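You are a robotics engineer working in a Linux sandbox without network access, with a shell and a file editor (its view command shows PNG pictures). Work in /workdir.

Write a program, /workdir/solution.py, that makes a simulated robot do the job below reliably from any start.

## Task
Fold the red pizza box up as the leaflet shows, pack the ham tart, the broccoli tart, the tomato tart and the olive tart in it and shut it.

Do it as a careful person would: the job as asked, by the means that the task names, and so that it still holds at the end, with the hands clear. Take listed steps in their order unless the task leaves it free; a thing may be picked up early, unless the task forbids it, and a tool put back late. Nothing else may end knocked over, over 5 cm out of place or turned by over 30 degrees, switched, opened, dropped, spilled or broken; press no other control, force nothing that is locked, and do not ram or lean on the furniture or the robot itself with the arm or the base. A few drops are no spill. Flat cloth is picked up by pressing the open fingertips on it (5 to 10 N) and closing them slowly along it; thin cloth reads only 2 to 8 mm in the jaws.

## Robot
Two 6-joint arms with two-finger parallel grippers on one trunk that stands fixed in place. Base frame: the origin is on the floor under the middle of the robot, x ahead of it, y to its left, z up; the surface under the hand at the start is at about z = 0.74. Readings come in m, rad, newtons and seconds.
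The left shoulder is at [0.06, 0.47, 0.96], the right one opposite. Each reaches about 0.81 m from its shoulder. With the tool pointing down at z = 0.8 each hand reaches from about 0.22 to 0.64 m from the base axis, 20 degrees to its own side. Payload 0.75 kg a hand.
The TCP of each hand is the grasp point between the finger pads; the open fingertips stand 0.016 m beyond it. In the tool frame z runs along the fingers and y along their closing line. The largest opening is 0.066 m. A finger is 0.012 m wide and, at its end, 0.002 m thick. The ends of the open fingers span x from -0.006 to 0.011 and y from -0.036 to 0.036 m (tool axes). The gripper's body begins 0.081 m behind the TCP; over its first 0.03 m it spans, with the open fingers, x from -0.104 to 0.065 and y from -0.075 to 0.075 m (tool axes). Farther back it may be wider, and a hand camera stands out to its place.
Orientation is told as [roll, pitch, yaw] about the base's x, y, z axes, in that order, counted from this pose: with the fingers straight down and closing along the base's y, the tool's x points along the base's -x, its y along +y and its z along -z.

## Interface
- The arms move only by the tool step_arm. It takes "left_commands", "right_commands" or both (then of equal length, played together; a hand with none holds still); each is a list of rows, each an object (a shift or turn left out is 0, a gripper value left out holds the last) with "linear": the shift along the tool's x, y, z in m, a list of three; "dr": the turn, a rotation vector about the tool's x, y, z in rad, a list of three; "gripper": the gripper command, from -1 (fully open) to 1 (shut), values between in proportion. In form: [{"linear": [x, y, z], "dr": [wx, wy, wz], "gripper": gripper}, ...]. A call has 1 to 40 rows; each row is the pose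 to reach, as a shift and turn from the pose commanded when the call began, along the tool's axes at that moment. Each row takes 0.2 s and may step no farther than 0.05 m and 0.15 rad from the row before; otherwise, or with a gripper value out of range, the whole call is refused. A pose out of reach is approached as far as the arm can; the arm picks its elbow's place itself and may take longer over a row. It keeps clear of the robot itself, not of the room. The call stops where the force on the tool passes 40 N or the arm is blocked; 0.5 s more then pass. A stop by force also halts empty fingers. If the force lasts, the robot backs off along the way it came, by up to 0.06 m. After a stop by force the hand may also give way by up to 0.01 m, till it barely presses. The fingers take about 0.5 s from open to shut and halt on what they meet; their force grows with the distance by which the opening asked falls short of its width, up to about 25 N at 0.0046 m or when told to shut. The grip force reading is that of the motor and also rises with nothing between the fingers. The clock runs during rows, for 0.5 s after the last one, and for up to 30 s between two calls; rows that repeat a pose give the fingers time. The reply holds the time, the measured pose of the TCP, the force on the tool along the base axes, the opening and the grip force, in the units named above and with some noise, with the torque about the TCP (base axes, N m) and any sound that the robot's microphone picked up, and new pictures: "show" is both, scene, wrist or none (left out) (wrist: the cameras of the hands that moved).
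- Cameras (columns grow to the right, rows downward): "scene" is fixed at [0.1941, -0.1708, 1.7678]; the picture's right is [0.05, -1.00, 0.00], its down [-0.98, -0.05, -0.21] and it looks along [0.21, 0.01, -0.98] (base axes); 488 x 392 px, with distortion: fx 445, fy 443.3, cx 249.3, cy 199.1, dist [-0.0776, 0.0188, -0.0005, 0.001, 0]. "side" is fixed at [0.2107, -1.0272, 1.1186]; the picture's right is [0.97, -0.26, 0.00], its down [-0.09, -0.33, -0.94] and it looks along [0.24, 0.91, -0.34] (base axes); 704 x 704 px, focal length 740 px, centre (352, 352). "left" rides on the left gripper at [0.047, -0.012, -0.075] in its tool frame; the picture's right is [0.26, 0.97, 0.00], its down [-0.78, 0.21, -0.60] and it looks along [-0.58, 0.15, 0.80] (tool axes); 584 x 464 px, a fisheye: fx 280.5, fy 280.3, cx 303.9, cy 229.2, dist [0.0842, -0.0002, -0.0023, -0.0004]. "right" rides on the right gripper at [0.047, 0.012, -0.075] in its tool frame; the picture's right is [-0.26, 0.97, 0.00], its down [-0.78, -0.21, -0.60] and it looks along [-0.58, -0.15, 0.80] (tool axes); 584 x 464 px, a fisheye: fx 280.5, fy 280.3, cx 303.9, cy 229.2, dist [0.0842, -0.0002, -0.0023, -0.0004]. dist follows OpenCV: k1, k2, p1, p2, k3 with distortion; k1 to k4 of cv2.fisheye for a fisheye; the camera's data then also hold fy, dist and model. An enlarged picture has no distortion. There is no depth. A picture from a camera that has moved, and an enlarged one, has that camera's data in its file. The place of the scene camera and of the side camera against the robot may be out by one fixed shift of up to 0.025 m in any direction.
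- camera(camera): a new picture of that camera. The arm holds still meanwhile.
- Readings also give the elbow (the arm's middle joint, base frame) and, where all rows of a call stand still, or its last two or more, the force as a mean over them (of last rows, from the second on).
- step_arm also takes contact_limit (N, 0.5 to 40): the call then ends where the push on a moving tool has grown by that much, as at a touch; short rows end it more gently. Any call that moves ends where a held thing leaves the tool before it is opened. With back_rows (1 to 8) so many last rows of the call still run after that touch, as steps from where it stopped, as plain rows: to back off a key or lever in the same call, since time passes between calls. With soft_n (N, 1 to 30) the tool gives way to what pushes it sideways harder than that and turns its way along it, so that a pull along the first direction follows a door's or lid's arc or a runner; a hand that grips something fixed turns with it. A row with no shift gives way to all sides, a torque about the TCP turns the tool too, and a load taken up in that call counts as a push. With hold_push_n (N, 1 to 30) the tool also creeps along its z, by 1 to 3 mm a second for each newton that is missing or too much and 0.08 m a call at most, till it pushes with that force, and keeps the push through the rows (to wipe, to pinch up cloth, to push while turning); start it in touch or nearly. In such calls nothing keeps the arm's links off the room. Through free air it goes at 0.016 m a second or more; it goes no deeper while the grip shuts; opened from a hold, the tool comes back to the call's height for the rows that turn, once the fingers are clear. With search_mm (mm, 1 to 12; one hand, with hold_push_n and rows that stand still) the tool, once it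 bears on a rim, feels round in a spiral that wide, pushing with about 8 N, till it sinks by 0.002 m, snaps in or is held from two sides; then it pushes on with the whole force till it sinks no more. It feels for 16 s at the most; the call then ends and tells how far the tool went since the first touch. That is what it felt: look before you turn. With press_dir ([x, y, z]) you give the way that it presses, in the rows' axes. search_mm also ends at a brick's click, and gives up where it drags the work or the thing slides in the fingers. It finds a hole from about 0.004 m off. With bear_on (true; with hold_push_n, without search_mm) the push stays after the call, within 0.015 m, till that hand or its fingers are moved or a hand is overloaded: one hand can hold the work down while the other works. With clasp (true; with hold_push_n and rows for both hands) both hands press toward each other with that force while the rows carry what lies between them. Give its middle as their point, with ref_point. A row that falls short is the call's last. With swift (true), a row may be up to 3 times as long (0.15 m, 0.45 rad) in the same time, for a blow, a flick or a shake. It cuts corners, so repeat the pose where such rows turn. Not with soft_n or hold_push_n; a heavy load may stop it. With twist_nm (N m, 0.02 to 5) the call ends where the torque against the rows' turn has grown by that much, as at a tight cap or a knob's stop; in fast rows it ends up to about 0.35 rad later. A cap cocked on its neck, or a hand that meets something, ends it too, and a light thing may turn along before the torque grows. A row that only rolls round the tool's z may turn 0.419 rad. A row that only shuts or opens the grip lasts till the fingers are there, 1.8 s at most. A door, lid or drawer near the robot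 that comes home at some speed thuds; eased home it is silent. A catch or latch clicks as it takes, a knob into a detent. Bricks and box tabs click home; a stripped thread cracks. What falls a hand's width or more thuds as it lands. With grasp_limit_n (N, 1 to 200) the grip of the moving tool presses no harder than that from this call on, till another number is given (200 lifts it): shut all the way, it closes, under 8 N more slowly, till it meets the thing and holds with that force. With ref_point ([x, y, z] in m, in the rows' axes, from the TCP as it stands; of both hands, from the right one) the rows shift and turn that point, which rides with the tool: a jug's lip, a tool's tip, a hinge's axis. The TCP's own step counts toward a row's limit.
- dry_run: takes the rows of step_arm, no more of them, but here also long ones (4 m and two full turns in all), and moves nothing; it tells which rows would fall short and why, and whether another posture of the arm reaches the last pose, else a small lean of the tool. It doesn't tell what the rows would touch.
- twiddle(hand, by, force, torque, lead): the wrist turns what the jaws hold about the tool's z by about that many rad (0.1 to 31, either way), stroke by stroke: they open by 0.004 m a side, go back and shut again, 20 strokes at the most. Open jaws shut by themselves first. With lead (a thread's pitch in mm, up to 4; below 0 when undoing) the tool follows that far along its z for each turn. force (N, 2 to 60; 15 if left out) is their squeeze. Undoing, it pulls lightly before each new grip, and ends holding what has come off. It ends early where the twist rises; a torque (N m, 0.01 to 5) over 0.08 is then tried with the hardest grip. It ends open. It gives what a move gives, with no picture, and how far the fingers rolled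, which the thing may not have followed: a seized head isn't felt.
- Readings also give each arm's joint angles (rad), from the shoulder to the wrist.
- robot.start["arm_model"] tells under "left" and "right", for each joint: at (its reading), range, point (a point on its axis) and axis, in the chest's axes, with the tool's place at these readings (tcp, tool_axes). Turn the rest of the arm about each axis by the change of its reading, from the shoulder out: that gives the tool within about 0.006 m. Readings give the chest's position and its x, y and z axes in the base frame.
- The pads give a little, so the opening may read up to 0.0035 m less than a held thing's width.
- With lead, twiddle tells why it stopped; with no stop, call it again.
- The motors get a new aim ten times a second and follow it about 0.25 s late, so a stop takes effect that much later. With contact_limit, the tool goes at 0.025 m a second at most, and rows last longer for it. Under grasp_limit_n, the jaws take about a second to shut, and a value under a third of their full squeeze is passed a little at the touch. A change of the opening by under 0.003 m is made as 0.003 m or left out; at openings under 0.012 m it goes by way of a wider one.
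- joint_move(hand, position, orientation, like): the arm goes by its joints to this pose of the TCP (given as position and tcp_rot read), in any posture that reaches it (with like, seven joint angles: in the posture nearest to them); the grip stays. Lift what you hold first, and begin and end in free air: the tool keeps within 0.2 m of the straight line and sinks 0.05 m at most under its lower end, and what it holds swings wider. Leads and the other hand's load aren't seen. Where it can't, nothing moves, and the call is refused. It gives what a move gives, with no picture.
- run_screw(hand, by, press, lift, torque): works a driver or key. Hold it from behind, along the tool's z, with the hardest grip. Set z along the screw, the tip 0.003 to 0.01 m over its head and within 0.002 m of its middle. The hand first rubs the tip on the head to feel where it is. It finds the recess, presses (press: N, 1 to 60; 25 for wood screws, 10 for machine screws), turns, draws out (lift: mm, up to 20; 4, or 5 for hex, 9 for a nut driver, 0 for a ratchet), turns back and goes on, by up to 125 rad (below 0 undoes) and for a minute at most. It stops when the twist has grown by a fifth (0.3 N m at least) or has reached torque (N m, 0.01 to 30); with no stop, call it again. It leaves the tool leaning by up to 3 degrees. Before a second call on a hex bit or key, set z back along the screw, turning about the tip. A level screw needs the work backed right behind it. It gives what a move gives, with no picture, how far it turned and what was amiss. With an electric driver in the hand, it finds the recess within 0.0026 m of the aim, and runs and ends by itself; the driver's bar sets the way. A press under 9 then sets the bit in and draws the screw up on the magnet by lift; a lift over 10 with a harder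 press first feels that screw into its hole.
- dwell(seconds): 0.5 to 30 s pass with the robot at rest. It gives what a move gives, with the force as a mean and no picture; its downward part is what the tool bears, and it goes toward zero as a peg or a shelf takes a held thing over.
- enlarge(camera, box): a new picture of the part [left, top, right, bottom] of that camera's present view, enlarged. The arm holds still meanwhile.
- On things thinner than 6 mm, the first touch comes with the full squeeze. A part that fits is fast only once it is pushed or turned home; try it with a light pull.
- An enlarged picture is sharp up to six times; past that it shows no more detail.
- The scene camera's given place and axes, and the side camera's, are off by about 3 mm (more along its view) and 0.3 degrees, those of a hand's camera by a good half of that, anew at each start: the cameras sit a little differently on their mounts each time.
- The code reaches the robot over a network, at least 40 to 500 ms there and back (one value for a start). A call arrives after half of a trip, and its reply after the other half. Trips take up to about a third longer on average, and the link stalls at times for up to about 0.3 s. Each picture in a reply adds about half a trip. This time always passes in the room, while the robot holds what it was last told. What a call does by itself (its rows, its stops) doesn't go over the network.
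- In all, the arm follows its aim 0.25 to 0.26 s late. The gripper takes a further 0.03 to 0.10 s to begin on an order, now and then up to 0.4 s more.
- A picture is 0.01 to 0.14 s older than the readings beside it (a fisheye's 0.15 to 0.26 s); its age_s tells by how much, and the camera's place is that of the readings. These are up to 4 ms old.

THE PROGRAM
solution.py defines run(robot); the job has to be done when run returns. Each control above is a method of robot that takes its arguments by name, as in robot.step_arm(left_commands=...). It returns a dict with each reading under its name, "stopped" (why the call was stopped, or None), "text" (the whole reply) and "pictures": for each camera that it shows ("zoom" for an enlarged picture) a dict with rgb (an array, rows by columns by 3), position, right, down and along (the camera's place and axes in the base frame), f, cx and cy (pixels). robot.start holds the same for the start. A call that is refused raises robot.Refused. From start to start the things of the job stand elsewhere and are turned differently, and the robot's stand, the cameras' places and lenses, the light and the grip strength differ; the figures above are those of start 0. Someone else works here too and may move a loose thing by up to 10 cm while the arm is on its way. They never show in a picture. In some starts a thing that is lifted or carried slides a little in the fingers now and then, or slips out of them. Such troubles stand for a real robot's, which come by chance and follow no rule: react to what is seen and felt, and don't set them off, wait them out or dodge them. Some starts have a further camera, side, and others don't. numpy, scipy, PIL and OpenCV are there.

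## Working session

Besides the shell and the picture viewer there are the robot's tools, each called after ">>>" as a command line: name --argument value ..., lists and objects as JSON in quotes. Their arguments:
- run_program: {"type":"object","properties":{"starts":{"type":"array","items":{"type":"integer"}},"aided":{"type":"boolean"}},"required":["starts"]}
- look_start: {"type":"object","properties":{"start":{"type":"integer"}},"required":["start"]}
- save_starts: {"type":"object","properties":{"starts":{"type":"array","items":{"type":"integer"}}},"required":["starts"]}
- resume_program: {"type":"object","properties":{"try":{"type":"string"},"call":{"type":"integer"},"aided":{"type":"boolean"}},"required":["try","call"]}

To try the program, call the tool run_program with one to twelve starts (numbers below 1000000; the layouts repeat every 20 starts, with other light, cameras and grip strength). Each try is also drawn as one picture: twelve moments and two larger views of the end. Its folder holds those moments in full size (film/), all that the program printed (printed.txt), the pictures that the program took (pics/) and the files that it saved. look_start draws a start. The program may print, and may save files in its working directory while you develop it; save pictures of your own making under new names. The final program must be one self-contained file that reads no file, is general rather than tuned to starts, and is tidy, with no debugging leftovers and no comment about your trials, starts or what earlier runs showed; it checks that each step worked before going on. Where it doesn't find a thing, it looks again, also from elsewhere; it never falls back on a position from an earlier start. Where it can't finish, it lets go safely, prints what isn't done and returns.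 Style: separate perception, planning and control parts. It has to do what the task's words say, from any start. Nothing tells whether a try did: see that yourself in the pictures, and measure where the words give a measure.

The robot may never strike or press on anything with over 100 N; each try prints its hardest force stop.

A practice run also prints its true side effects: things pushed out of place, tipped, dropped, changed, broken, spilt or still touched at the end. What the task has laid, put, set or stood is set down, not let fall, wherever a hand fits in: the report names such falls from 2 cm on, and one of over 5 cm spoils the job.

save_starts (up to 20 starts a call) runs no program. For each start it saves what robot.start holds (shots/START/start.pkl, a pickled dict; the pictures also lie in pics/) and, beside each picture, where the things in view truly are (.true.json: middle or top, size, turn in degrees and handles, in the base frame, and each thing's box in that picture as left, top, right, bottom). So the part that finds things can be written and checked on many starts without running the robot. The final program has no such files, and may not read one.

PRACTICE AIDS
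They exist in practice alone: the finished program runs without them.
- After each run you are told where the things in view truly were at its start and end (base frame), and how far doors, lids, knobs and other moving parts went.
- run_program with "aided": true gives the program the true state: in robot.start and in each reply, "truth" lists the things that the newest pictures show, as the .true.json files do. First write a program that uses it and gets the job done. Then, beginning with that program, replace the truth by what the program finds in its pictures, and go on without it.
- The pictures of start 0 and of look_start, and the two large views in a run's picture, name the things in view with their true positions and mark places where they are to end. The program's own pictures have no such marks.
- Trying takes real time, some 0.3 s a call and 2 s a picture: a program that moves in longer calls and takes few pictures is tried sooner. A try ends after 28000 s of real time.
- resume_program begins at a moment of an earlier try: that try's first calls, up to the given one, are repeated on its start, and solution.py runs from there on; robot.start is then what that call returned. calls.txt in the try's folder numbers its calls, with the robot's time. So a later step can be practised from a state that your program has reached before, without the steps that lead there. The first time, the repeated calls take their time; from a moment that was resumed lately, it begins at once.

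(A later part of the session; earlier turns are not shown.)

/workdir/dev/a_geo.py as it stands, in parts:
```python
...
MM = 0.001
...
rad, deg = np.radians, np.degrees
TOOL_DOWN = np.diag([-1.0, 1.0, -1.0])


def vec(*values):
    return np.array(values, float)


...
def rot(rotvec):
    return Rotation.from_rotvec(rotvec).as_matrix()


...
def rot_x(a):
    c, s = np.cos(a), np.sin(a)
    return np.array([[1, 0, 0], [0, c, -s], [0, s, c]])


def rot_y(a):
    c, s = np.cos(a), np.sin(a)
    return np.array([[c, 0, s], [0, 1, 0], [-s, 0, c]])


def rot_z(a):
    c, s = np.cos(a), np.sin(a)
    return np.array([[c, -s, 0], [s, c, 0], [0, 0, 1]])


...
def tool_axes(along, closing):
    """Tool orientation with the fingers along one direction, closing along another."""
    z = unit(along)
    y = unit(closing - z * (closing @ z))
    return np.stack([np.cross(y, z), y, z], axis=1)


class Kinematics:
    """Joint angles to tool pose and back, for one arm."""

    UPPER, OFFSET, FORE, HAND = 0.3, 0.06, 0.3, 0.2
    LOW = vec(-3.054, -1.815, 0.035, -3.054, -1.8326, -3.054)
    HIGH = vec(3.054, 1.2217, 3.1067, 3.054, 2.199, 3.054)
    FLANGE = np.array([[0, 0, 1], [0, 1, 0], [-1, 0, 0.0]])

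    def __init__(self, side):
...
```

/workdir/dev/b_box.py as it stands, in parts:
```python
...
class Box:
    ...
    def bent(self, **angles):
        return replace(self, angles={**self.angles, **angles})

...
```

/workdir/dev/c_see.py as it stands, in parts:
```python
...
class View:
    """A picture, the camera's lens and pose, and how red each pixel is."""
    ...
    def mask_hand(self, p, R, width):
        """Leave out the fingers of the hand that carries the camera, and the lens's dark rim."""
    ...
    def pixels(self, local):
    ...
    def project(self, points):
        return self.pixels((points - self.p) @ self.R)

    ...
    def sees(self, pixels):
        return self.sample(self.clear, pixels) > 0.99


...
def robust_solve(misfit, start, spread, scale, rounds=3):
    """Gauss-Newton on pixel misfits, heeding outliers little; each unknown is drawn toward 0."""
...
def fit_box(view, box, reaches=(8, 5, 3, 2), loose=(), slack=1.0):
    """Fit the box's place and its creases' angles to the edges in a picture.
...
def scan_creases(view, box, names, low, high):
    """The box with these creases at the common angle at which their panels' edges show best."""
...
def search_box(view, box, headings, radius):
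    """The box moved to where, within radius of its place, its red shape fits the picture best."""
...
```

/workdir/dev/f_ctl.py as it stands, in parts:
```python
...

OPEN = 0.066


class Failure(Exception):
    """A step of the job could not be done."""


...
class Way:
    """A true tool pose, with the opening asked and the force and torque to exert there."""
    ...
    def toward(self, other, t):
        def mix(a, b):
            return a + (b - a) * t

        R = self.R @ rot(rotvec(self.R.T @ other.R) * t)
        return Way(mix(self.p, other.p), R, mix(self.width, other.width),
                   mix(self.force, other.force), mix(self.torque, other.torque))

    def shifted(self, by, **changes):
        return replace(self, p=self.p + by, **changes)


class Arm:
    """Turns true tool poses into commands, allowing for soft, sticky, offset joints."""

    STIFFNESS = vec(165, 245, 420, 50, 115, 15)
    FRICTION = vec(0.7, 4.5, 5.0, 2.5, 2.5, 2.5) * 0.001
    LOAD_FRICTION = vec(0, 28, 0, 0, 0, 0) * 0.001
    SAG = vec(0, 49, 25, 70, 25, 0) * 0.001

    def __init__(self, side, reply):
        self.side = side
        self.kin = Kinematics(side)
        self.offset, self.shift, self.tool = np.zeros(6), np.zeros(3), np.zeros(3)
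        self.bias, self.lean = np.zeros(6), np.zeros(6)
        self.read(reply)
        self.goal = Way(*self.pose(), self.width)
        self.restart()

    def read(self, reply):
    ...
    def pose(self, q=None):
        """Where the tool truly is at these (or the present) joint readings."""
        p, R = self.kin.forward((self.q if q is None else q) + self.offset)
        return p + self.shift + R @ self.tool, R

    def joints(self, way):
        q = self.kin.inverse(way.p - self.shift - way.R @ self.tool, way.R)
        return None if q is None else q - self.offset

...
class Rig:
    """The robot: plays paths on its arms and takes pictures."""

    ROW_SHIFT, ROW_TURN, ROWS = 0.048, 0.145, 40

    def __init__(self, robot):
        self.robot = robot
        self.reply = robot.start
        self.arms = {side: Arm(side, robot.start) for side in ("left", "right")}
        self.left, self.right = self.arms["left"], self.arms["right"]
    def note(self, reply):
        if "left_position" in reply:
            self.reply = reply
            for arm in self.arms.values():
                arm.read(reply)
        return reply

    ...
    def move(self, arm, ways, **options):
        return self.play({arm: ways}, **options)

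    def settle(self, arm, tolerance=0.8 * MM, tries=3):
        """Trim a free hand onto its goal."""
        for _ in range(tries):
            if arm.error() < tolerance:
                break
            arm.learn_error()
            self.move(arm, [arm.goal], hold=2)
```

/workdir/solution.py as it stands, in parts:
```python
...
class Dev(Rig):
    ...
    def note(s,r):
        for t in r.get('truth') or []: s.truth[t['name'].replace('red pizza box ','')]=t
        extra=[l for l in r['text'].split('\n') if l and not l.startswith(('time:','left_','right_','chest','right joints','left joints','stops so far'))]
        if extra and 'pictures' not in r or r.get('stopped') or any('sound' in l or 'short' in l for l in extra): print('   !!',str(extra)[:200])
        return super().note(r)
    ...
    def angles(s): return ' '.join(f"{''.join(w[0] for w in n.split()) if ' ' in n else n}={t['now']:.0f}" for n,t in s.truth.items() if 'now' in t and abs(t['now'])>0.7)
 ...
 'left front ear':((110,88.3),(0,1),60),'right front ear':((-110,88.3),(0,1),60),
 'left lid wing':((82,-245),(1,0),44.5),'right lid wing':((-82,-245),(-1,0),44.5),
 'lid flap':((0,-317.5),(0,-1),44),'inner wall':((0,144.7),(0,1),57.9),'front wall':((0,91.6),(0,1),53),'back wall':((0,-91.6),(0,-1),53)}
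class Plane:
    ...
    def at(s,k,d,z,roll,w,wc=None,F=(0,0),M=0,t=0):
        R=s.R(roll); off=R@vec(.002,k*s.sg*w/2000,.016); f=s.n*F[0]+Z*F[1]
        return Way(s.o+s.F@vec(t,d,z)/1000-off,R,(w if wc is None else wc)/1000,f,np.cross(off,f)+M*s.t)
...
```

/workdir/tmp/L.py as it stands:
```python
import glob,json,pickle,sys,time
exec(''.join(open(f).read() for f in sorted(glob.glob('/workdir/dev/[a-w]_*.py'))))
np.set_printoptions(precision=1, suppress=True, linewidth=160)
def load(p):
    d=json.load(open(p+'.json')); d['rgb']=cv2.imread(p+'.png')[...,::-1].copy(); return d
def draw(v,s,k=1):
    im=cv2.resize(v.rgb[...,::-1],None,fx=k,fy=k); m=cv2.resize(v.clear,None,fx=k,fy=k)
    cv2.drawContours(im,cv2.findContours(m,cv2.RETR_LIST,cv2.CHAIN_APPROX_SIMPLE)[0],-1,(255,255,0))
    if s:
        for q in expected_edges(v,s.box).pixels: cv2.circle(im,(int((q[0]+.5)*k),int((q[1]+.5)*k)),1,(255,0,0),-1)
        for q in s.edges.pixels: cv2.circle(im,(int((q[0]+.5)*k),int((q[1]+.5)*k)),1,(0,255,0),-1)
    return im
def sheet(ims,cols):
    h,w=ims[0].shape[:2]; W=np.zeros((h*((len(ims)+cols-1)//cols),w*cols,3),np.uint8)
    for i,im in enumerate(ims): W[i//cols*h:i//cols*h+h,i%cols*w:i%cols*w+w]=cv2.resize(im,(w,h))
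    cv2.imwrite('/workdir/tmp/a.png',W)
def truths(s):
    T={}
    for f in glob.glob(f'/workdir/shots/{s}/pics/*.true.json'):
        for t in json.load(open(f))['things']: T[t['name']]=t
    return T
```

```bash
cd /workdir; cat >> dev/c_see.py <<'E'
@dataclass
class Shot:
    """A wrist picture of the flat blank, for calibrating the arm that took it."""

    q: np.ndarray
    view: View
    edges: Edges


def calibrate(arm, shots, box, box_known):
    """Find the arm's joint offsets and its camera's seat; returns the box and the misfit in pixels."""
    shift, place = (6 * MM, 1e-5) if box_known else (2 * MM, 0.03)
    spread = vec(*[0.05] * 6, *[shift] * 3, *[2 * MM] * 3, *[0.004] * 3, place, place, 3 * place)

    def apply(x):
        arm.offset, arm.shift, arm.seat = x[:6], x[6:9], x[9:15]
        return replace(box, p=box.p + vec(*x[15:17], 0), heading=box.heading + x[17])

    def misfit(x):
        moved = apply(x)
        return np.concatenate([s.edges.misfit(s.view, moved, *arm.camera(s.q)) for s in shots])

    x = np.zeros(len(spread))
    for scale in (40, 6, 2):
        x, _ = robust_solve(misfit, x, spread, scale)
    error = np.median(np.abs(misfit(x)))
    return apply(x), error


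E
python3 - <<'E'
s=open('/workdir/dev/f_ctl.py').read()
a=s.index('class Failure'); b=s.index('class Arm:')
way=s[a:b]; s=s[:a]+s[b:]
s=s.replace('OPEN = 0.066\n\n\n','\n')
s=s.replace("self.offset, self.shift, self.tool = np.zeros(6), np.zeros(3), np.zeros(3)","self.offset, self.shift, self.seat = np.zeros(6), np.zeros(3), np.zeros(6)")
s=s.replace("""        self.read(reply)
        self.goal = Way""","""        self.read(reply)
        view = View(reply["pictures"][side])
        self.mount = (self.read_R.T @ (view.p - self.read_p), self.read_R.T @ view.R)
        self.goal = Way""")
s=s.replace("return p + self.shift + R @ self.tool, R","""return p + self.shift, R

    def camera(self, q=None):
        p, R = self.pose(q)
        return p + R @ (self.mount[0] + self.seat[:3]), R @ rot(self.seat[3:]) @ self.mount[1]

    def view(self, picture):
        view = View(picture)
        view.mask_hand(self.read_p, self.read_R, self.width)
        view.p, view.R = self.camera()
        view.pivot = self.pose()[0]
        return view""")
s=s.replace("way.p - self.shift - way.R @ self.tool","way.p - self.shift")
s=s.replace("""    def settle(self, arm""","""    def travel(self, arm, way, height, **options):
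        \"\"\"Go to a pose by way of a safe height, turning the wrist as its joints allow.\"\"\"
        start = replace(arm.goal, force=np.zeros(3), torque=np.zeros(3))
        ends = [w.shifted(Z * max(0.0, height - w.p[2])) for w in (start, way)]
        q0, q1 = (arm.joints(w) for w in ends)
        if q0 is None or q1 is None:
            raise Failure(f"the {arm.side} hand can't reach that far")
        count = 1 + int(np.abs(q1 - q0).max() / 0.3)
        ways = ends[:1]
        for t in np.arange(1, count + 1) / count:
            ways.append(replace(ends[0].toward(ends[1], t), R=arm.pose(q0 + (q1 - q0) * t)[1]))
        return self.move(arm, ways + [way], speed=0.035, turn=0.13, **options)

    def picture(self, arm):
        \"\"\"What the resting hand's camera sees.\"\"\"
        return arm.view(self.note(self.robot.camera(camera=arm.side))["pictures"][arm.side])

    def settle(self, arm""")
open('/workdir/dev/f_ctl.py','w').write(s)
g=open('/workdir/dev/a_geo.py').read()
g=g.replace('class Kinematics:',way+'class Kinematics:').replace("TOOL_DOWN = np.diag([-1.0, 1.0, -1.0])\n","TOOL_DOWN = np.diag([-1.0, 1.0, -1.0])\nOPEN = 66 * MM\n")
open('/workdir/dev/a_geo.py','w').write(g)
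E
cat > dev/e_plan.py <<'E'
# ---------------------------------------------------------------------------
# Planning
# ---------------------------------------------------------------------------

TIP, TIP_X, TIP_HALF, TIP_THICK = 16 * MM, 2 * MM, 5.5 * MM, 1.6 * MM
FINGER_LEAN = rad(7)
PRESS = 20.0
HOVER = TABLE + 85 * MM


def hand_axes(yaw, lean_x=0.0, lean_y=0.0):
    """Fingers down, turned by yaw; then the fingertips swung toward the base's x and y."""
    return rot_y(-lean_x) @ rot_x(lean_y) @ rot_z(yaw) @ TOOL_DOWN


def calibration_ways(side, box):
    """Hand poses that show the flat blank from varied postures."""
    middle = box.at(0, -80 * MM)[1]
    front = box.at(0, 200 * MM)[1]
    if side == "right":
        table = [(0.40, middle + 0.16, 0.17, 0, 0, 0), (0.46, middle + 0.10, 0.12, -80, 8, 25),
                 (0.46, middle - 0.02, 0.13, -100, -25, 0), (0.44, middle - 0.13, 0.12, -60, 0, -28),
                 (0.34, middle - 0.10, 0.19, 10, -15, 0), (0.33, middle - 0.02, 0.12, 70, -25, -10),
                 (0.35, middle + 0.09, 0.12, 90, 0, 28), (0.42, middle + 0.12, 0.13, 30, -20, -15)]
    else:
        near = max(front + 0.08, 0.0)
        table = [(0.33, near + 0.04, 0.24, -30, 0, -25), (0.40, near + 0.02, 0.16, -90, 10, -30),
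                 (0.30, near - 0.02, 0.14, -130, 0, -20), (0.28, near - 0.05, 0.15, -60, 20, -35),
                 (0.38, near + 0.02, 0.20, 0, -15, -35), (0.30, near + 0.03, 0.26, -100, 0, -10)]
    return [Way(vec(x, y, TABLE + z), hand_axes(*rad(angles))) for x, y, z, *angles in table]


@dataclass
class Stance:
    """One fingertip stands on the card and holds it down while the other finger works.

    The hand is posed about that anchor: the working finger lies toward out,
    roll leans the hand away from it, and pitch leans it across that line.
    """

    anchor: np.ndarray
    out: np.ndarray
    sign: int = 1
    pitch: float = 0.0

    def axes(self, roll=0.0, yaw=0.0):
        out = rot_z(yaw) @ self.out
        along, closing = out * np.sin(roll) - Z * np.cos(roll), out * np.cos(roll) + Z * np.sin(roll)
        return tool_axes(along, closing * self.sign) @ rot_y(self.pitch * self.sign)

    def foot(self, R, width):
        """From the TCP to the anchor finger's place on the card."""
        corners = [R @ vec(TIP_X + x, -self.sign * (width / 2 + y), TIP)
                   for x in (-TIP_HALF, TIP_HALF) for y in (0, TIP_THICK)]
        return vec(*(R @ vec(TIP_X, -self.sign * (width / 2 + TIP_THICK), TIP))[:2], min(c[2] for c in corners))

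    def way(self, width, roll=0.0, yaw=0.0, height=0.0, squeeze=0.0, press=0.0, pull=0.0):
        R = self.axes(roll, yaw)
        foot = self.foot(R, width)
        force = -Z * press - rot_z(yaw) @ self.out * pull
        return Way(self.anchor + Z * height - foot, R, max(width - squeeze, 0.0), force, np.cross(foot, force))

    def as_felt(self, arm):
        """The same stance about the place where the anchor finger now is."""
        p, R = arm.pose()
        return replace(self, anchor=p + self.foot(R, arm.width))


@dataclass
class Flap:
    """A panel to bend up off the table, in the plane across its crease."""

    name: str
    creases: tuple
    root: str
    spots: tuple

    def angle(self, box):
        return sum(box.angles[name] for name in self.creases)

    def stance(self, box, inset, spot, sign, pitch):
        panel = PANELS[self.creases[0]]
        flat = panel.hinge - panel.out * (inset + TIP_THICK) + np.abs(np.cross(Z, panel.out)) * spot
        return Stance(box.at(flat[0], flat[1], CARD), box.R @ panel.out, sign, pitch)

    def face(self, angle):
        """The root and the free end of the outer face, from the crease: (outward, up)."""
        root = np.zeros(2)
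        for number, name in enumerate(self.creases[:-1], 1):
            part = angle * number / len(self.creases)
            root = root + PANELS[name].length * vec(np.cos(part), np.sin(part))
        root = root + CARD / 2 * vec(np.sin(angle), -np.cos(angle))
        return root, root + PANELS[self.creases[-1]].length * vec(np.cos(angle), np.sin(angle))

    def opening(self, angle, inset, roll):
        """The opening at which the working finger touches the flap."""
        anchor = vec(-inset, CARD / 2)
        closing, up = vec(np.cos(roll), np.sin(roll)), vec(-np.sin(roll), np.cos(roll))
        root, end = (point - anchor for point in self.face(angle))
        by_end = end @ closing - max(end @ up, 0.0) * np.tan(FINGER_LEAN)
        if angle - roll < rad(60):
            return by_end
        by_tip = root @ closing - (root @ up) / np.tan(angle - roll)
        return max(by_end, by_tip)

    def widest_inset(self, angle, gap):
        """How far inside the crease the anchor can stand with the flap between the open fingers."""
        return OPEN - gap - self.opening(angle, 0.0, 0.0)


FLAPS = {flap.name: flap for flap in (
    Flap("left side", ("left side",), "base", (0, -0.03, 0.03, -0.06, 0.06)),
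    Flap("right side", ("right side",), "base", (0, -0.03, 0.03, -0.06, 0.06)),
    Flap("inner wall", ("wall top", "inner wall"), "front wall", (0, -0.018, 0.018)),
    Flap("left wing", ("left wing",), "lid", (0, -0.033, 0.033)),
    Flap("right wing", ("right wing",), "lid", (0, -0.033, 0.033)),
    Flap("flap", ("flap",), "lid", (0, -0.025, 0.025, -0.05, 0.05)))}


def best_stance(arm, flap, box, inset, roll):
    """The most upright stance from which the arm can roll that far with room in its joints."""
    def cost(choice):
        stance = flap.stance(box, inset, *choice)
        ways = [stance.way(50 * MM, r) for r in np.linspace(0, roll, 5)] + [stance.way(OPEN, height=0.08)]
        margin = arm.margin(ways)
        if margin < 0:
            return 100 - margin
        turn = abs(arm.joints(ways[0])[5] - arm.q[5])
        return 30 * max(0.0, 0.15 - margin) + 3 * abs(choice[2]) + 4 * abs(choice[0]) + 0.05 * turn

    choices = [(spot, sign, rad(pitch)) for spot in flap.spots for sign in (1, -1)
               for pitch in (0, 8, -8, 15, -15, 22, -22)]
    return min(choices, key=cost)


def overfold_path(flap, stance, inset, start, peak, top_roll):
    """Poses that squeeze and roll a raised flap from one angle to another; and those that let it back."""
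    bend, back = [], []
    for angle in np.linspace(start, peak, 2 + int((peak - start) / rad(5))):
        roll = np.clip(angle - rad(60), 0, top_roll)
        width = min(flap.opening(angle, inset, roll), OPEN)
        load = np.clip((angle - start) / rad(40), 0, 1)
        bend.append(stance.way(width, roll, squeeze=4 * MM * load, press=PRESS, pull=5 * load))
        back.append(stance.way(min(width + 3 * MM, OPEN), roll, press=8))
    return bend, back[::-1][1::2]


E
cat > dev/g_job.py <<'E'
# ---------------------------------------------------------------------------
# The job
# ---------------------------------------------------------------------------

ELASTIC, KEPT = rad(15.5), 0.63


class Job:
    def __init__(self, rig):
        self.rig = rig
        self.left, self.right = rig.left, rig.right
        self.box = None

    # -- looking ------------------------------------------------------------

    def find_blank(self):
        view = View(self.rig.reply["pictures"]["scene"])
        guess = search_box(view, Box(vec(0.4, -0.1, TABLE), 0.0), rad(np.arange(-180, 180, 4)), 0.5)
        self.box = fit_box(view, guess, (6, 4, 3, 2)).box

    def calibrate_arm(self, arm):
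        rig, shots = self.rig, []
        rig.anchor(arm)
        for way in calibration_ways(arm.side, self.box):
            if arm.margin([way]) < 0.05:
                continue
            rig.travel(arm, way, TABLE + 0.12)
            view = rig.picture(arm)
            guess = search_box(view, self.box, self.box.heading + rad(np.arange(-10, 11, 2)), 0.08)
            seen = fit_box(view, guess, (20, 12, 8, 5, 3, 2), slack=8)
            if len(seen.edges) > 60 and seen.share > 0.5:
                shots.append(Shot(arm.q, view, seen.edges))
        self.box, error = calibrate(arm, shots, self.box, arm is self.left)
        arm.goal = Way(*arm.pose())
        self.log("cal", arm.side, [len(s.edges) for s in shots], error, deg(arm.offset), arm.shift * 1000, arm.seat[:3] * 1000)

    def look(self, creases=(), low=0.0, high=0.0):
        """Update the box from the right hand's camera; these creases may be anywhere in a range."""
        view = self.rig.picture(self.right)
        box = self.box
        if creases:
            box = fit_box(view, box, (10, 5), loose=creases).box.bent(**{n: box.angles[n] for n in creases})
            box = scan_creases(view, box, creases, low, high)
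        seen = fit_box(view, box, (5, 3, 2) if creases else (10, 5, 3, 2), loose=creases)
        self.box = seen.box
        self.saw(view, seen, creases)

    # -- folding ------------------------------------------------------------

    def stand(self, stance, width, roll=0.0, yaw=0.0):
        """Set the anchor finger down and press; returns the stance as it turned out."""
        rig, arm = self.rig, self.right
        above = stance.way(width, roll, yaw, height=arm.goal.p[2] - TIP - stance.anchor[2])
        rig.move(arm, [above, stance.way(width, roll, yaw, height=8 * MM)], speed=0.014)
        rig.settle(arm)
        rig.move(arm, [stance.way(width, roll, yaw), stance.way(width, roll, yaw, press=PRESS)], speed=0.003)
        self.log("stand", stance.out @ (stance.as_felt(arm).anchor - stance.anchor) * 1000, (stance.as_felt(arm).anchor - stance.anchor)[2] * 1000, arm.force)
        return stance.as_felt(arm)

    def step_off(self, stance, width, roll=0.0, yaw=0.0):
        return [stance.way(width, roll, yaw), stance.way(width, roll, yaw, height=6 * MM),
                stance.way(width, roll / 2, yaw, height=40 * MM), stance.way(OPEN, 0, yaw, height=85 * MM)]

    def lift_flap(self, flap, choice, top_roll, grip=9.0, pull=7.0, turn=0.03):
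        """Pinch a low flap by its edge and roll the hand, so that friction takes the edge along."""
        rig, arm = self.rig, self.right
        angle = flap.angle(self.box)
        inset = min(flap.widest_inset(angle, 3 * MM), 12 * MM)
        first = rad(-3) if angle < rad(6) else 0.0
        width = flap.opening(angle, inset, first)
        stance = self.stand(flap.stance(self.box, inset, *choice), min(width + 4 * MM, OPEN), first)
        rig.move(arm, [stance.way(width, first, squeeze=9 * MM, press=PRESS, pull=pull / 2)], hold=4, grasp_limit_n=grip)
        self.log("closed", width * 1000, arm.width * 1000, stance.out @ (stance.as_felt(arm).anchor - stance.anchor) * 1000)
        stance, held = stance.as_felt(arm), arm.width
        length = width - inset

        def span(roll):
            return held - inset * (1 - np.cos(roll)) - (inset * np.sin(roll)) ** 2 / (2 * length)

        for rolls in np.array_split(np.linspace(first, top_roll, 12), 4):
            rig.move(arm, [stance.way(span(r), r, squeeze=8 * MM, press=PRESS, pull=pull) for r in rolls], turn=turn, hold=0)
            self.log("roll", deg(rolls[-1]), arm.width * 1000, stance.out @ (stance.as_felt(arm).anchor - stance.anchor) * 1000, self.true(flap.creases))
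            if arm.width < span(rolls[-1]) - 5 * MM:
                break
        stance, wide = stance.as_felt(arm), min(width + 4 * MM, OPEN)
        rig.move(arm, [stance.way(arm.width, rolls[-1], squeeze=8 * MM)] + self.step_off(stance, wide, rolls[-1])[1:], speed=0.012, grasp_limit_n=200)

    def overfold_flap(self, flap, choice, peak, top_roll):
        """Squeeze a raised flap upright and roll it on over to the peak angle."""
        rig, arm = self.rig, self.right
        angle = flap.angle(self.box)
        inset = min(flap.widest_inset(angle, 3 * MM), 50 * MM)
        stance = self.stand(flap.stance(self.box, inset, *choice), OPEN)
        bend, back = overfold_path(flap, stance, inset, angle, peak, top_roll)
        for part in np.array_split(bend, 3):
            rig.move(arm, list(part), speed=0.004, turn=0.05, hold=0, grasp_limit_n=200)
            self.log("over", inset * 1000, arm.goal.width * 1000, arm.width * 1000, arm.grip_force, stance.out @ (stance.as_felt(arm).anchor - stance.anchor) * 1000, arm.force[2], self.true(flap.creases))
        rig.move(arm, back + self.step_off(stance, OPEN), speed=0.012)

    def fold_flap(self, name, rest):
        """Bend a flap until it stays at the given angle by itself."""
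        flap, rig, arm = FLAPS[name], self.rig, self.right
        count = len(flap.creases)
        top_roll = rad(35)
        choice = best_stance(arm, flap, self.box, 30 * MM, top_roll)
        self.log("==", name, choice[0], choice[1], deg(choice[2]))
        rig.travel(arm, flap.stance(self.box, 10 * MM, *choice).way(OPEN, height=85 * MM), HOVER + TIP)
        self.look()
        peak = rest / KEPT + count * ELASTIC
        for _ in range(8):
            angle = flap.angle(self.box)
            if angle > rest - rad(4):
                return
            if angle < rad(30):
                self.lift_flap(flap, choice, top_roll)
            else:
                self.overfold_flap(flap, choice, peak, top_roll)
            self.look(flap.creases, (angle - rad(4)) / count, rad(110) / count)
        raise Failure(f"the {name} won't stay folded")


E
cat > dev/x_dev.py <<'E'
import pickle,base64,zlib
np.set_printoptions(precision=1, suppress=True, linewidth=160)
class Counted:
    def __init__(s,robot,n=0): s.r=robot; s.n=n; s.start=robot.start; s.Refused=robot.Refused; s.truth={}; s.t=0
    def __getattr__(s,k):
        def f(**a):
            r=getattr(s.r,k)(**a); s.n+=1; s.t=r.get('time',s.t)
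            for t in r.get('truth') or []: s.truth[t['name'].replace('red pizza box ','').replace('lid wing','wing').replace('lid flap','flap')]=dict(t,n=s.n)
            ex=[l for l in r['text'].split('\n') if l and not l.startswith(('time:','left_','right_','chest','right joints','left joints','stops so far'))]
            if r.get('stopped') or any('sound' in l or 'short' in l or 'click' in l for l in ex): print('   !!',s.n,str(ex)[:200])
            return r
        return f
def fmt(x): return f'{x:.1f}' if isinstance(x,(float,np.floating)) else str(x)
class Dev(Job):
    def log(s,*a): print(*map(fmt,a))
    def true(s,names):
        R=s.rig.robot; return 'T'+'+'.join(f"{R.truth[n]['now']:.0f}" if n in R.truth and R.truth[n]['n']==R.n else '?' for n in names)
    def saw(s,view,seen,creases):
        R=s.rig.robot; t=R.truth.get('red pizza box'); b=seen.box
        print(f"  saw#{R.n} n{len(seen.edges)} {seen.share:.2f}",b.p[:2]*1000,f"z{(b.p[2]-TABLE)*1000:.1f} h{deg(b.heading):.1f}",'+'.join(f'{deg(b.angles[n]):.0f}' for n in creases),s.true(creases) if creases else '')
        pickle.dump((view.p,view.R,view.pivot,np.packbits(view.clear),b.p,b.heading,b.angles,{n:t['now'] for n,t in R.truth.items() if 'now' in t and t['n']==R.n}),open(f'look{R.n:03d}.pkl','wb'))
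    def zoom(s,P,half,c='side'):
        v=s.cams[c]; x,y=v.project(np.array(P)); H,W=v.lens['hw']; a=half*v.lens['f']/np.linalg.norm(P-v.p); b=a*H/W
        return s.rig.robot.enlarge(camera=c,box=[int(max(0,x-a)),int(max(0,y-b)),int(min(W,x+a)),int(min(H,y+b))])
    def save(s,name):
        R=s.rig.robot; s.rig.robot=None; rp=s.rig.reply; s.rig.reply=None
        pickle.dump((R.n,s.__dict__),open(f'ck_{name}.pkl','wb')); s.rig.robot=R; s.rig.reply=rp; print(f'## {name} call {R.n} t {R.t:.0f}')
def begin(robot):
    if 'STATE' in globals():
        import io
        class U(pickle.Unpickler):
            def find_class(s,m,n): return globals()[n] if n in globals() and isinstance(globals()[n],type) and not m.startswith(('numpy','builtins')) else super().find_class(m,n)
        n,d=U(io.BytesIO(zlib.decompress(base64.b64decode(STATE)))).load()
        j=Dev.__new__(Dev); j.__dict__=d; j.rig.robot=Counted(robot,n); j.rig.reply=robot.start; return j
    j=Dev(Rig(Counted(robot))); j.cams={}
    for c in ('side','scene'):
        if c in robot.start['pictures']:
            v=View(robot.start['pictures'][c]); v.lens={k:x for k,x in v.lens.items() if k!='rgb'}; v.lens['hw']=v.rgb.shape[:2]; v.rgb=v.log=v.red=v.clear=None; j.cams[c]=v
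    return j
E
cat > mk <<'E'
#!/bin/bash
# ./mk exp.py [runs/NNN/ck_name.pkl]
cd /workdir; cat dev/[a-w]_*.py dev/x_dev.py dev/$1 > solution.py
if [ -n "$2" ]; then python3 -c "
import base64,zlib,sys
print('STATE='+repr(base64.b64encode(zlib.compress(open('$2','rb').read())).decode()))" >> solution.py; fi
python3 -m py_compile solution.py
E
cat > dev/e11.py <<'E'
def run(robot):
    j=begin(robot); j.find_blank(); j.calibrate_arm(j.right); j.save('cal')
    j.fold_flap('left side',rad(86)); j.save('ls')
E
./mk e11.py
```

```text
(no output)
```

>>> run_program --starts '[0]' --aided true

```text
start 0: the program crashed; ended at 33 s after 17 calls; force stops 0; side effects: none; picture: runs/026_start0/film.png
truly, at the start (base frame, m): red pizza box middle [0.376, -0.22, 0.741], turned -171.0 degrees; ham tart middle [0.365, 0.156, 0.758], turned 80.0 degrees; red pizza box inside top [0.376, -0.221, 0.743], turned -171.0 degrees; broccoli tart middle [0.377, 0.021, 0.759], turned 151.0 degrees; tomato tart middle [0.457, 0.164, 0.759], turned 106.0 degrees; olive tart middle [0.536, -0.019, 0.756], turned -139.0 degrees; red pizza box front wall middle [0.358, -0.103, 0.741], turned to -0.0 degrees (shut 90.0, open 0.0); red pizza box wall top middle [0.354, -0.073, 0.741], turned to -0.0 degrees (shut 90.0, open 0.0); red pizza box right front ear middle [0.247, -0.121, 0.741], turned to -0.0 degrees (shut 90.0, open 0.0); red pizza box inner wall middle [0.349, -0.044, 0.741], turned to -0.0 degrees (shut 90.0, open 0.0); red pizza box right side middle [0.264, -0.237, 0.741], turned to 0.0 degrees (shut 90.0, open 0.0); serving slate middle [0.46, 0.085, 0.744], turned -90.0 degrees; red pizza box left front ear middle [0.47, -0.087, 0.741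], turned to -0.0 degrees (shut 90.0, open 0.0); red pizza box left side middle [0.488, -0.203, 0.741], turned to 0.0 degrees (shut 90.0, open 0.0); red pizza box back wall middle [0.394, -0.337, 0.741], turned to -0.0 degrees (shut 90.0, open 0.0); red pizza box right back ear middle [0.282, -0.353, 0.741], turned to 0.0 degrees (shut 90.0, open 0.0)
truly, at the end (base frame, m): red pizza box middle [0.376, -0.22, 0.741], turned -171.0 degrees; ham tart middle [0.365, 0.156, 0.758], turned 80.0 degrees; red pizza box inside top [0.376, -0.221, 0.743], turned -171.0 degrees; broccoli tart middle [0.377, 0.021, 0.759], turned 151.0 degrees; tomato tart middle [0.457, 0.164, 0.759], turned 106.0 degrees; olive tart middle [0.536, -0.019, 0.756], turned -139.0 degrees; red pizza box left side middle [0.488, -0.203, 0.741], turned to 0.0 degrees (shut 90.0, open 0.0); red pizza box front wall middle [0.358, -0.103, 0.741], turned to -0.0 degrees (shut 90.0, open 0.0); red pizza box left front ear middle [0.47, -0.087, 0.741], turned to -0.0 degrees (shut 90.0, open 0.0); red pizza box wall top middle [0.354, -0.073, 0.741], turned to -0.0 degrees (shut 90.0, open 0.0); red pizza box inner wall middle [0.349, -0.044, 0.741], turned to -0.0 degrees (shut 90.0, open 0.0); red pizza box right side middle [0.264, -0.237, 0.741], turned to 0.0 degrees (shut 90.0, open 0.0); red pizza box back wall middle [0.394, -0.337, 0.741], turned to -0.0 degrees (shut 90.0, open 0.0); red pizza box left back ear middle [0.505, -0.319, 0.741], turned to 0.0 degrees (shut 90.0, open 0.0); red pizza box right front ear middle [0.247, -0.121, 0.741], turned to -0.0 degrees (shut 90.0, open 0.0); red pizza box right back ear middle [0.282, -0.353, 0.741], turned to 0.0 degrees (shut 90.0, open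 0.0)
truly, parts that move: red pizza box front wall turns from 90 (shut) to 0 (open) degrees: -0 at the start, -0 to -0 on the way, -0 at the end; red pizza box wall top turns from 90 (shut) to 0 (open) degrees: -0 at the start, -0 to -0 on the way, -0 at the end; red pizza box right front ear turns from 90 (shut) to 0 (open) degrees: -0 at the start, -0 to -0 on the way, -0 at the end; red pizza box inner wall turns from 90 (shut) to 0 (open) degrees: -0 at the start, -0 to -0 on the way, -0 at the end; red pizza box right side turns from 90 (shut) to 0 (open) degrees: 0 at the start, 0 to 0 on the way, 0 at the end; red pizza box left front ear turns from 90 (shut) to 0 (open) degrees: -0 at the start, -0 to -0 on the way, -0 at the end; red pizza box left side turns from 90 (shut) to 0 (open) degrees: 0 at the start, 0 to 0 on the way, 0 at the end; red pizza box back wall turns from 90 (shut) to 0 (open) degrees: -0 at the start, -0 to -0 on the way, -0 at the end
cal right [216, 264, 216, 122, 274, 174, 144, 221] 0.3 [ 0.  -0.1 -0.2  1.2 -1.4  5.3] [ 0.   0.  -0.3] [-0.6  0.4 -0.2]
Traceback (most recent call last):
  File "solution.py", line 1013, in run
    j=begin(robot); j.find_blank(); j.calibrate_arm(j.right); j.save('cal')
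                                                              ~~~~~~^^^^^^^
  File "solution.py", line 999, in save
    pickle.dump((R.n,s.__dict__),open(f'ck_{name}.pkl','wb')); s.rig.robot=R; s.rig.reply=rp; print(f'## {name} call {R.n} t {R.t:.0f}')
    ~~~~~~~~~~~^^^^^^^^^^^^^^^^^^^^^^^^^^^^^^^^^^^^^^^^^^^^^^
_pickle.PicklingError: Can't pickle <class '<run_path>.Rig'>: import of module '<run_path>' failed
```

```bash
cd /workdir; python3 - <<'E'
s=open('dev/x_dev.py').read()
a=s.index("    if 'STATE' in globals():"); b=s.index("        j=Dev.__new__")
s=s[:a]+"""    import sys,types
    m=sys.modules['sol']=types.ModuleType('sol')
    for k,c in list(globals().items()):
        if isinstance(c,type) and c.__module__==__name__: c.__module__='sol'; setattr(m,k,c)
    if 'STATE' in globals():
        n,d=pickle.loads(zlib.decompress(base64.b64decode(STATE)))
"""+s[b:]
open('dev/x_dev.py','w').write(s)
E
./mk e11.py; cat > tmp/dry.py <<'E'
# smoke test: a perfect robot that replays start-0 pictures
import sys,os,runpy,pickle,numpy as np
from scipy.spatial.transform import Rotation as Ro
os.makedirs('/workdir/tmp/dry',exist_ok=True); os.chdir('/workdir/tmp/dry')
G=runpy.run_path('/workdir/solution.py'); st=pickle.load(open('/workdir/shots/0/start.pkl','rb'))
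class R:
    start=st; Refused=RuntimeError
    def __getattr__(s,k): return lambda **a: dict(st,stopped=None)
j=G['begin'](R()); j.find_blank(); j.save('x'); print('ok')
j.look=lambda *a:None; j.log=lambda *a:None
exec(sys.argv[1],dict(G,j=j))
E
python3 tmp/dry.py "
f=FLAPS['left side']; c=best_stance(j.right,f,j.box,.03,rad(35)); print(c); j.lift_flap(f,c,rad(35)); j.box=j.box.bent(**{'left side':rad(35)}); j.overfold_flap(f,c,rad(150),rad(35))
print([round(f.opening(rad(a),.03,rad(np.clip(a-60,0,35)))*1000,1) for a in range(0,160,10)])"
```

```text
## x call 0 t 0
ok
(0.03, -1, np.float64(0.0))
[np.float64(83.2), np.float64(81.9), np.float64(78.6), np.float64(73.9), np.float64(67.8), np.float64(60.6), np.float64(52.5), np.float64(52.4), np.float64(51.4), np.float64(49.6), np.float64(44.0), np.float64(34.9), np.float64(26.8), np.float64(23.6), np.float64(20.3), np.float64(16.8)]
```

>>> run_program --starts '[0]' --aided true

```text
start 0: the program ran to its end; ended at 124 s after 60 calls; force stops 1, the hardest at 40 N; side effects: none; picture: runs/027_start0/film.png
truly, at the start (base frame, m): red pizza box middle [0.376, -0.22, 0.741], turned -171.0 degrees; ham tart middle [0.365, 0.156, 0.758], turned 80.0 degrees; red pizza box inside top [0.376, -0.221, 0.743], turned -171.0 degrees; broccoli tart middle [0.377, 0.021, 0.759], turned 151.0 degrees; tomato tart middle [0.457, 0.164, 0.759], turned 106.0 degrees; olive tart middle [0.536, -0.019, 0.756], turned -139.0 degrees; red pizza box front wall middle [0.358, -0.103, 0.741], turned to -0.0 degrees (shut 90.0, open 0.0); red pizza box wall top middle [0.354, -0.073, 0.741], turned to -0.0 degrees (shut 90.0, open 0.0); red pizza box right front ear middle [0.247, -0.121, 0.741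], turned to -0.0 degrees (shut 90.0, open 0.0); red pizza box inner wall middle [0.349, -0.044, 0.741], turned to -0.0 degrees (shut 90.0, open 0.0); red pizza box right side middle [0.264, -0.237, 0.741], turned to 0.0 degrees (shut 90.0, open 0.0); serving slate middle [0.46, 0.085, 0.744], turned -90.0 degrees; red pizza box left front ear middle [0.47, -0.087, 0.741], turned to -0.0 degrees (shut 90.0, open 0.0); red pizza box left side middle [0.488, -0.203, 0.741], turned to 0.0 degrees (shut 90.0, open 0.0); red pizza box back wall middle [0.394, -0.337, 0.741], turned to -0.0 degrees (shut 90.0, open 0.0); red pizza box right back ear middle [0.282, -0.353, 0.741], turned to 0.0 degrees (shut 90.0, open 0.0)
truly, at the end (base frame, m): red pizza box middle [0.349, -0.224, 0.742], turned -171.0 degrees; ham tart middle [0.365, 0.156, 0.758], turned 80.0 degrees; red pizza box inside top [0.349, -0.225, 0.743], turned -171.0 degrees; broccoli tart middle [0.377, 0.021, 0.759], turned 151.0 degrees; tomato tart middle [0.457, 0.164, 0.759], turned 106.0 degrees; olive tart middle [0.536, -0.019, 0.756], turned -139.0 degrees; red pizza box left side middle [0.461, -0.206, 0.745], turned to 7.1 degrees (shut 90.0, open 0.0); red pizza box left front ear middle [0.442, -0.09, 0.745], turned to 0.0 degrees (shut 90.0, open 0.0); red pizza box left back ear middle [0.479, -0.322, 0.745], turned to 0.1 degrees (shut 90.0, open 0.0); red pizza box front wall middle [0.331, -0.107, 0.742], turned to 0.3 degrees (shut 90.0, open 0.0); red pizza box back wall middle [0.367, -0.341, 0.741], turned to -0.0 degrees (shut 90.0, open 0.0); red pizza box wall top middle [0.326, -0.077, 0.742], turned to -0.0 degrees (shut 90.0, open 0.0); red pizza box inner wall middle [0.321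, -0.048, 0.742], turned to -0.0 degrees (shut 90.0, open 0.0); red pizza box right side middle [0.237, -0.241, 0.742], turned to 0.0 degrees (shut 90.0, open 0.0); red pizza box left lid wing middle [0.487, -0.44, 0.742], turned to 0.4 degrees (shut 90.0, open 0.0); red pizza box right front ear middle [0.219, -0.125, 0.742], turned to 0.0 degrees (shut 90.0, open 0.0)
truly, parts that move: red pizza box front wall turns from 90 (shut) to 0 (open) degrees: -0 at the start, -0 to 0.5 on the way, 0.3 at the end; red pizza box wall top turns from 90 (shut) to 0 (open) degrees: -0 at the start, -0 to -0 on the way, -0 at the end; red pizza box right front ear turns from 90 (shut) to 0 (open) degrees: -0 at the start, -0 to -0 on the way, 0 at the end; red pizza box inner wall turns from 90 (shut) to 0 (open) degrees: -0 at the start, -0 to -0 on the way, -0 at the end; red pizza box right side turns from 90 (shut) to 0 (open) degrees: 0 at the start, 0 to 0 on the way, 0 at the end; red pizza box left front ear turns from 90 (shut) to 0 (open) degrees: -0 at the start, -0 to -0 on the way, 0 at the end; red pizza box left side turns from 90 (shut) to 0 (open) degrees: 0 at the start, 0 to 31.2 on the way, 7.1 at the end; red pizza box back wall turns from 90 (shut) to 0 (open) degrees: -0 at the start, -0 to -0 on the way, -0 at the end
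cal right [218, 265, 222, 120, 269, 174, 143, 219] 0.3 [ 0.  -0.1 -0.2  1.2 -1.4  5.3] [0. 0. 0.] [-0.8  0.3 -0.1]
## cal call 17 t 32
== left side 0 -1 0.0
  saw#19 n93 0.81 [ 380.1 -216.4] z1.2 h9.1  
stand 2.0 0.2 [ 0.7  1.6 25. ]
closed 63.0 63.6 0.5
roll 3.9 60.2 0.8 T7
roll 14.3 59.6 0.4 T19
roll 24.6 53.8 0.1 T4
  saw#30 n87 0.78 [ 377.5 -217.6] z2.1 h9.2 4 T4
stand 1.3 -0.6 [ 0.4 -0.9 23. ]
closed 62.5 61.6 1.5
roll 3.9 59.6 0.3 T11
roll 14.3 57.6 -0.8 T21
roll 24.6 55.2 0.2 T31
  saw#41 n83 0.78 [ 367.7 -219.5] z2.1 h9.6 10 T10
   !! 45 ['stopped in row 5 (right hand): the force on the tool passed its limit at 40 N (the readings are from after the stop); the commanded pose is now the measured one']
stand -0.1 -0.8 [-5.8 -3.6 -0.3]
closed 63.0 54.4 3.7
roll 6.4 49.6 -0.5 T18
roll 15.9 48.4 -1.3 T27
  saw#50 n39 0.37 [ 363.7 -215.2] z2.1 h10.1 43 T11
stand 1.2 -0.4 [-9.4 -7.9 22.4]
over 27.4 45.7 45.8 0.0 0.2 2.5 T7
over 27.4 21.7 20.6 0.0 0.3 12.5 T7
over 27.4 10.6 12.4 0.1 0.6 13.0 T7
  saw#60 n24 0.24 [ 350.7 -220.9] z2.1 h8.7 96 T7
## ls call 60 t 124
```

```bash
cd /workdir; ls runs/027_start0 runs/027_start0/pics | tr '\n' ' '; cat >> tmp/L.py <<'E'
def looks(run):
    import re
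    calls=[l for l in open(run+'/calls.txt')]
    out=[]
    for f in sorted(glob.glob(run+'/look*.pkl')):
        n=int(f[-7:-4]); p,R,piv,clear,bp,h,ang,T=pickle.load(open(f,'rb'))
        c=glob.glob(f'{run}/pics/{n:03d}_right.png')+glob.glob(f'{run}/pics/{n:03d}_left.png')
        v=View(load(c[0][:-4])); v.p,v.R,v.pivot=p,R,piv; v.clear=np.unpackbits(clear)[:v.clear.size].reshape(v.clear.shape)
        out.append((n,v,Box(bp,h,ang),T))
    return out
E
head -22 runs/027_start0/calls.txt | tail -6 | cut -c1-200
```

```text
runs/027_start0: calls.txt ck_cal.pkl ck_ls.pkl film film.png look019.pkl look030.pkl look041.pkl look050.pkl look060.pkl pics printed.txt solution.py  runs/027_start0/pics: 000_left.json 000_left.png 000_right.json 000_right.png 000_scene.json 000_scene.png 000_side.json 000_side.png 003_right.json 003_right.png 006_right.json 006_right.png 008_right.json 008_right.png 011_right.json 011_right.png 013_right.json 013_right.png 016_right.json 016_right.png 018_right.json 018_right.png 021_right.json 021_right.png 024_right.json 024_right.png 038_right.json 038_right.png 053_right.json 053_right.png 064_right.json 064_right.png 078_right.json 078_right.png 17 32.9 s camera
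18 37.9 s step_arm
19 38.2 s camera
20 40.9 s step_arm
21 42.3 s step_arm
22 43.8 s step_arm
```

```bash
cd /workdir; python3 - <<'E'
s=open('tmp/L.py').read()
s=s[:s.index('def looks')]+'''def looks(run):
    out=[]; pics=[load(f[:-4]) for f in sorted(glob.glob(run+'/pics/*_right.png')+glob.glob(run+'/pics/*_left.png'))]
    fs=sorted(glob.glob(run+'/look*.pkl'))
    for i,f in enumerate(fs):
        n=int(f.split('look')[-1][:-4]); p,R,piv,clear,bp,h,ang,T,*k=pickle.load(open(f,'rb'))
        c=min(pics,key=lambda c:abs(int(c['rgb'].sum())-k[0])) if k else pics[i-len(fs)]
        v=View(c); v.p,v.R,v.pivot=p,R,piv; v.clear=np.unpackbits(clear)[:v.clear.size].reshape(v.clear.shape)
        out.append((n,v,Box(bp,h,ang),T))
    return out
'''
open('tmp/L.py','w').write(s)
s=open('dev/x_dev.py').read()
s=s.replace("and t['n']==R.n}),open","and t['n']==R.n},int(view.rgb.sum())),open")
open('dev/x_dev.py','w').write(s)
E
cat > tmp/t5.py <<'E'
exec(open('/workdir/tmp/L.py').read())
ims=[]
for n,v,b,T in looks(sys.argv[1]):
    if str(n) in sys.argv[2:]: ims.append(draw(v,fit_box(v,b,(2,))))
sheet(ims,3)
E
python3 tmp/t5.py runs/027_start0 19 41 50
```

```text
(no output)
```

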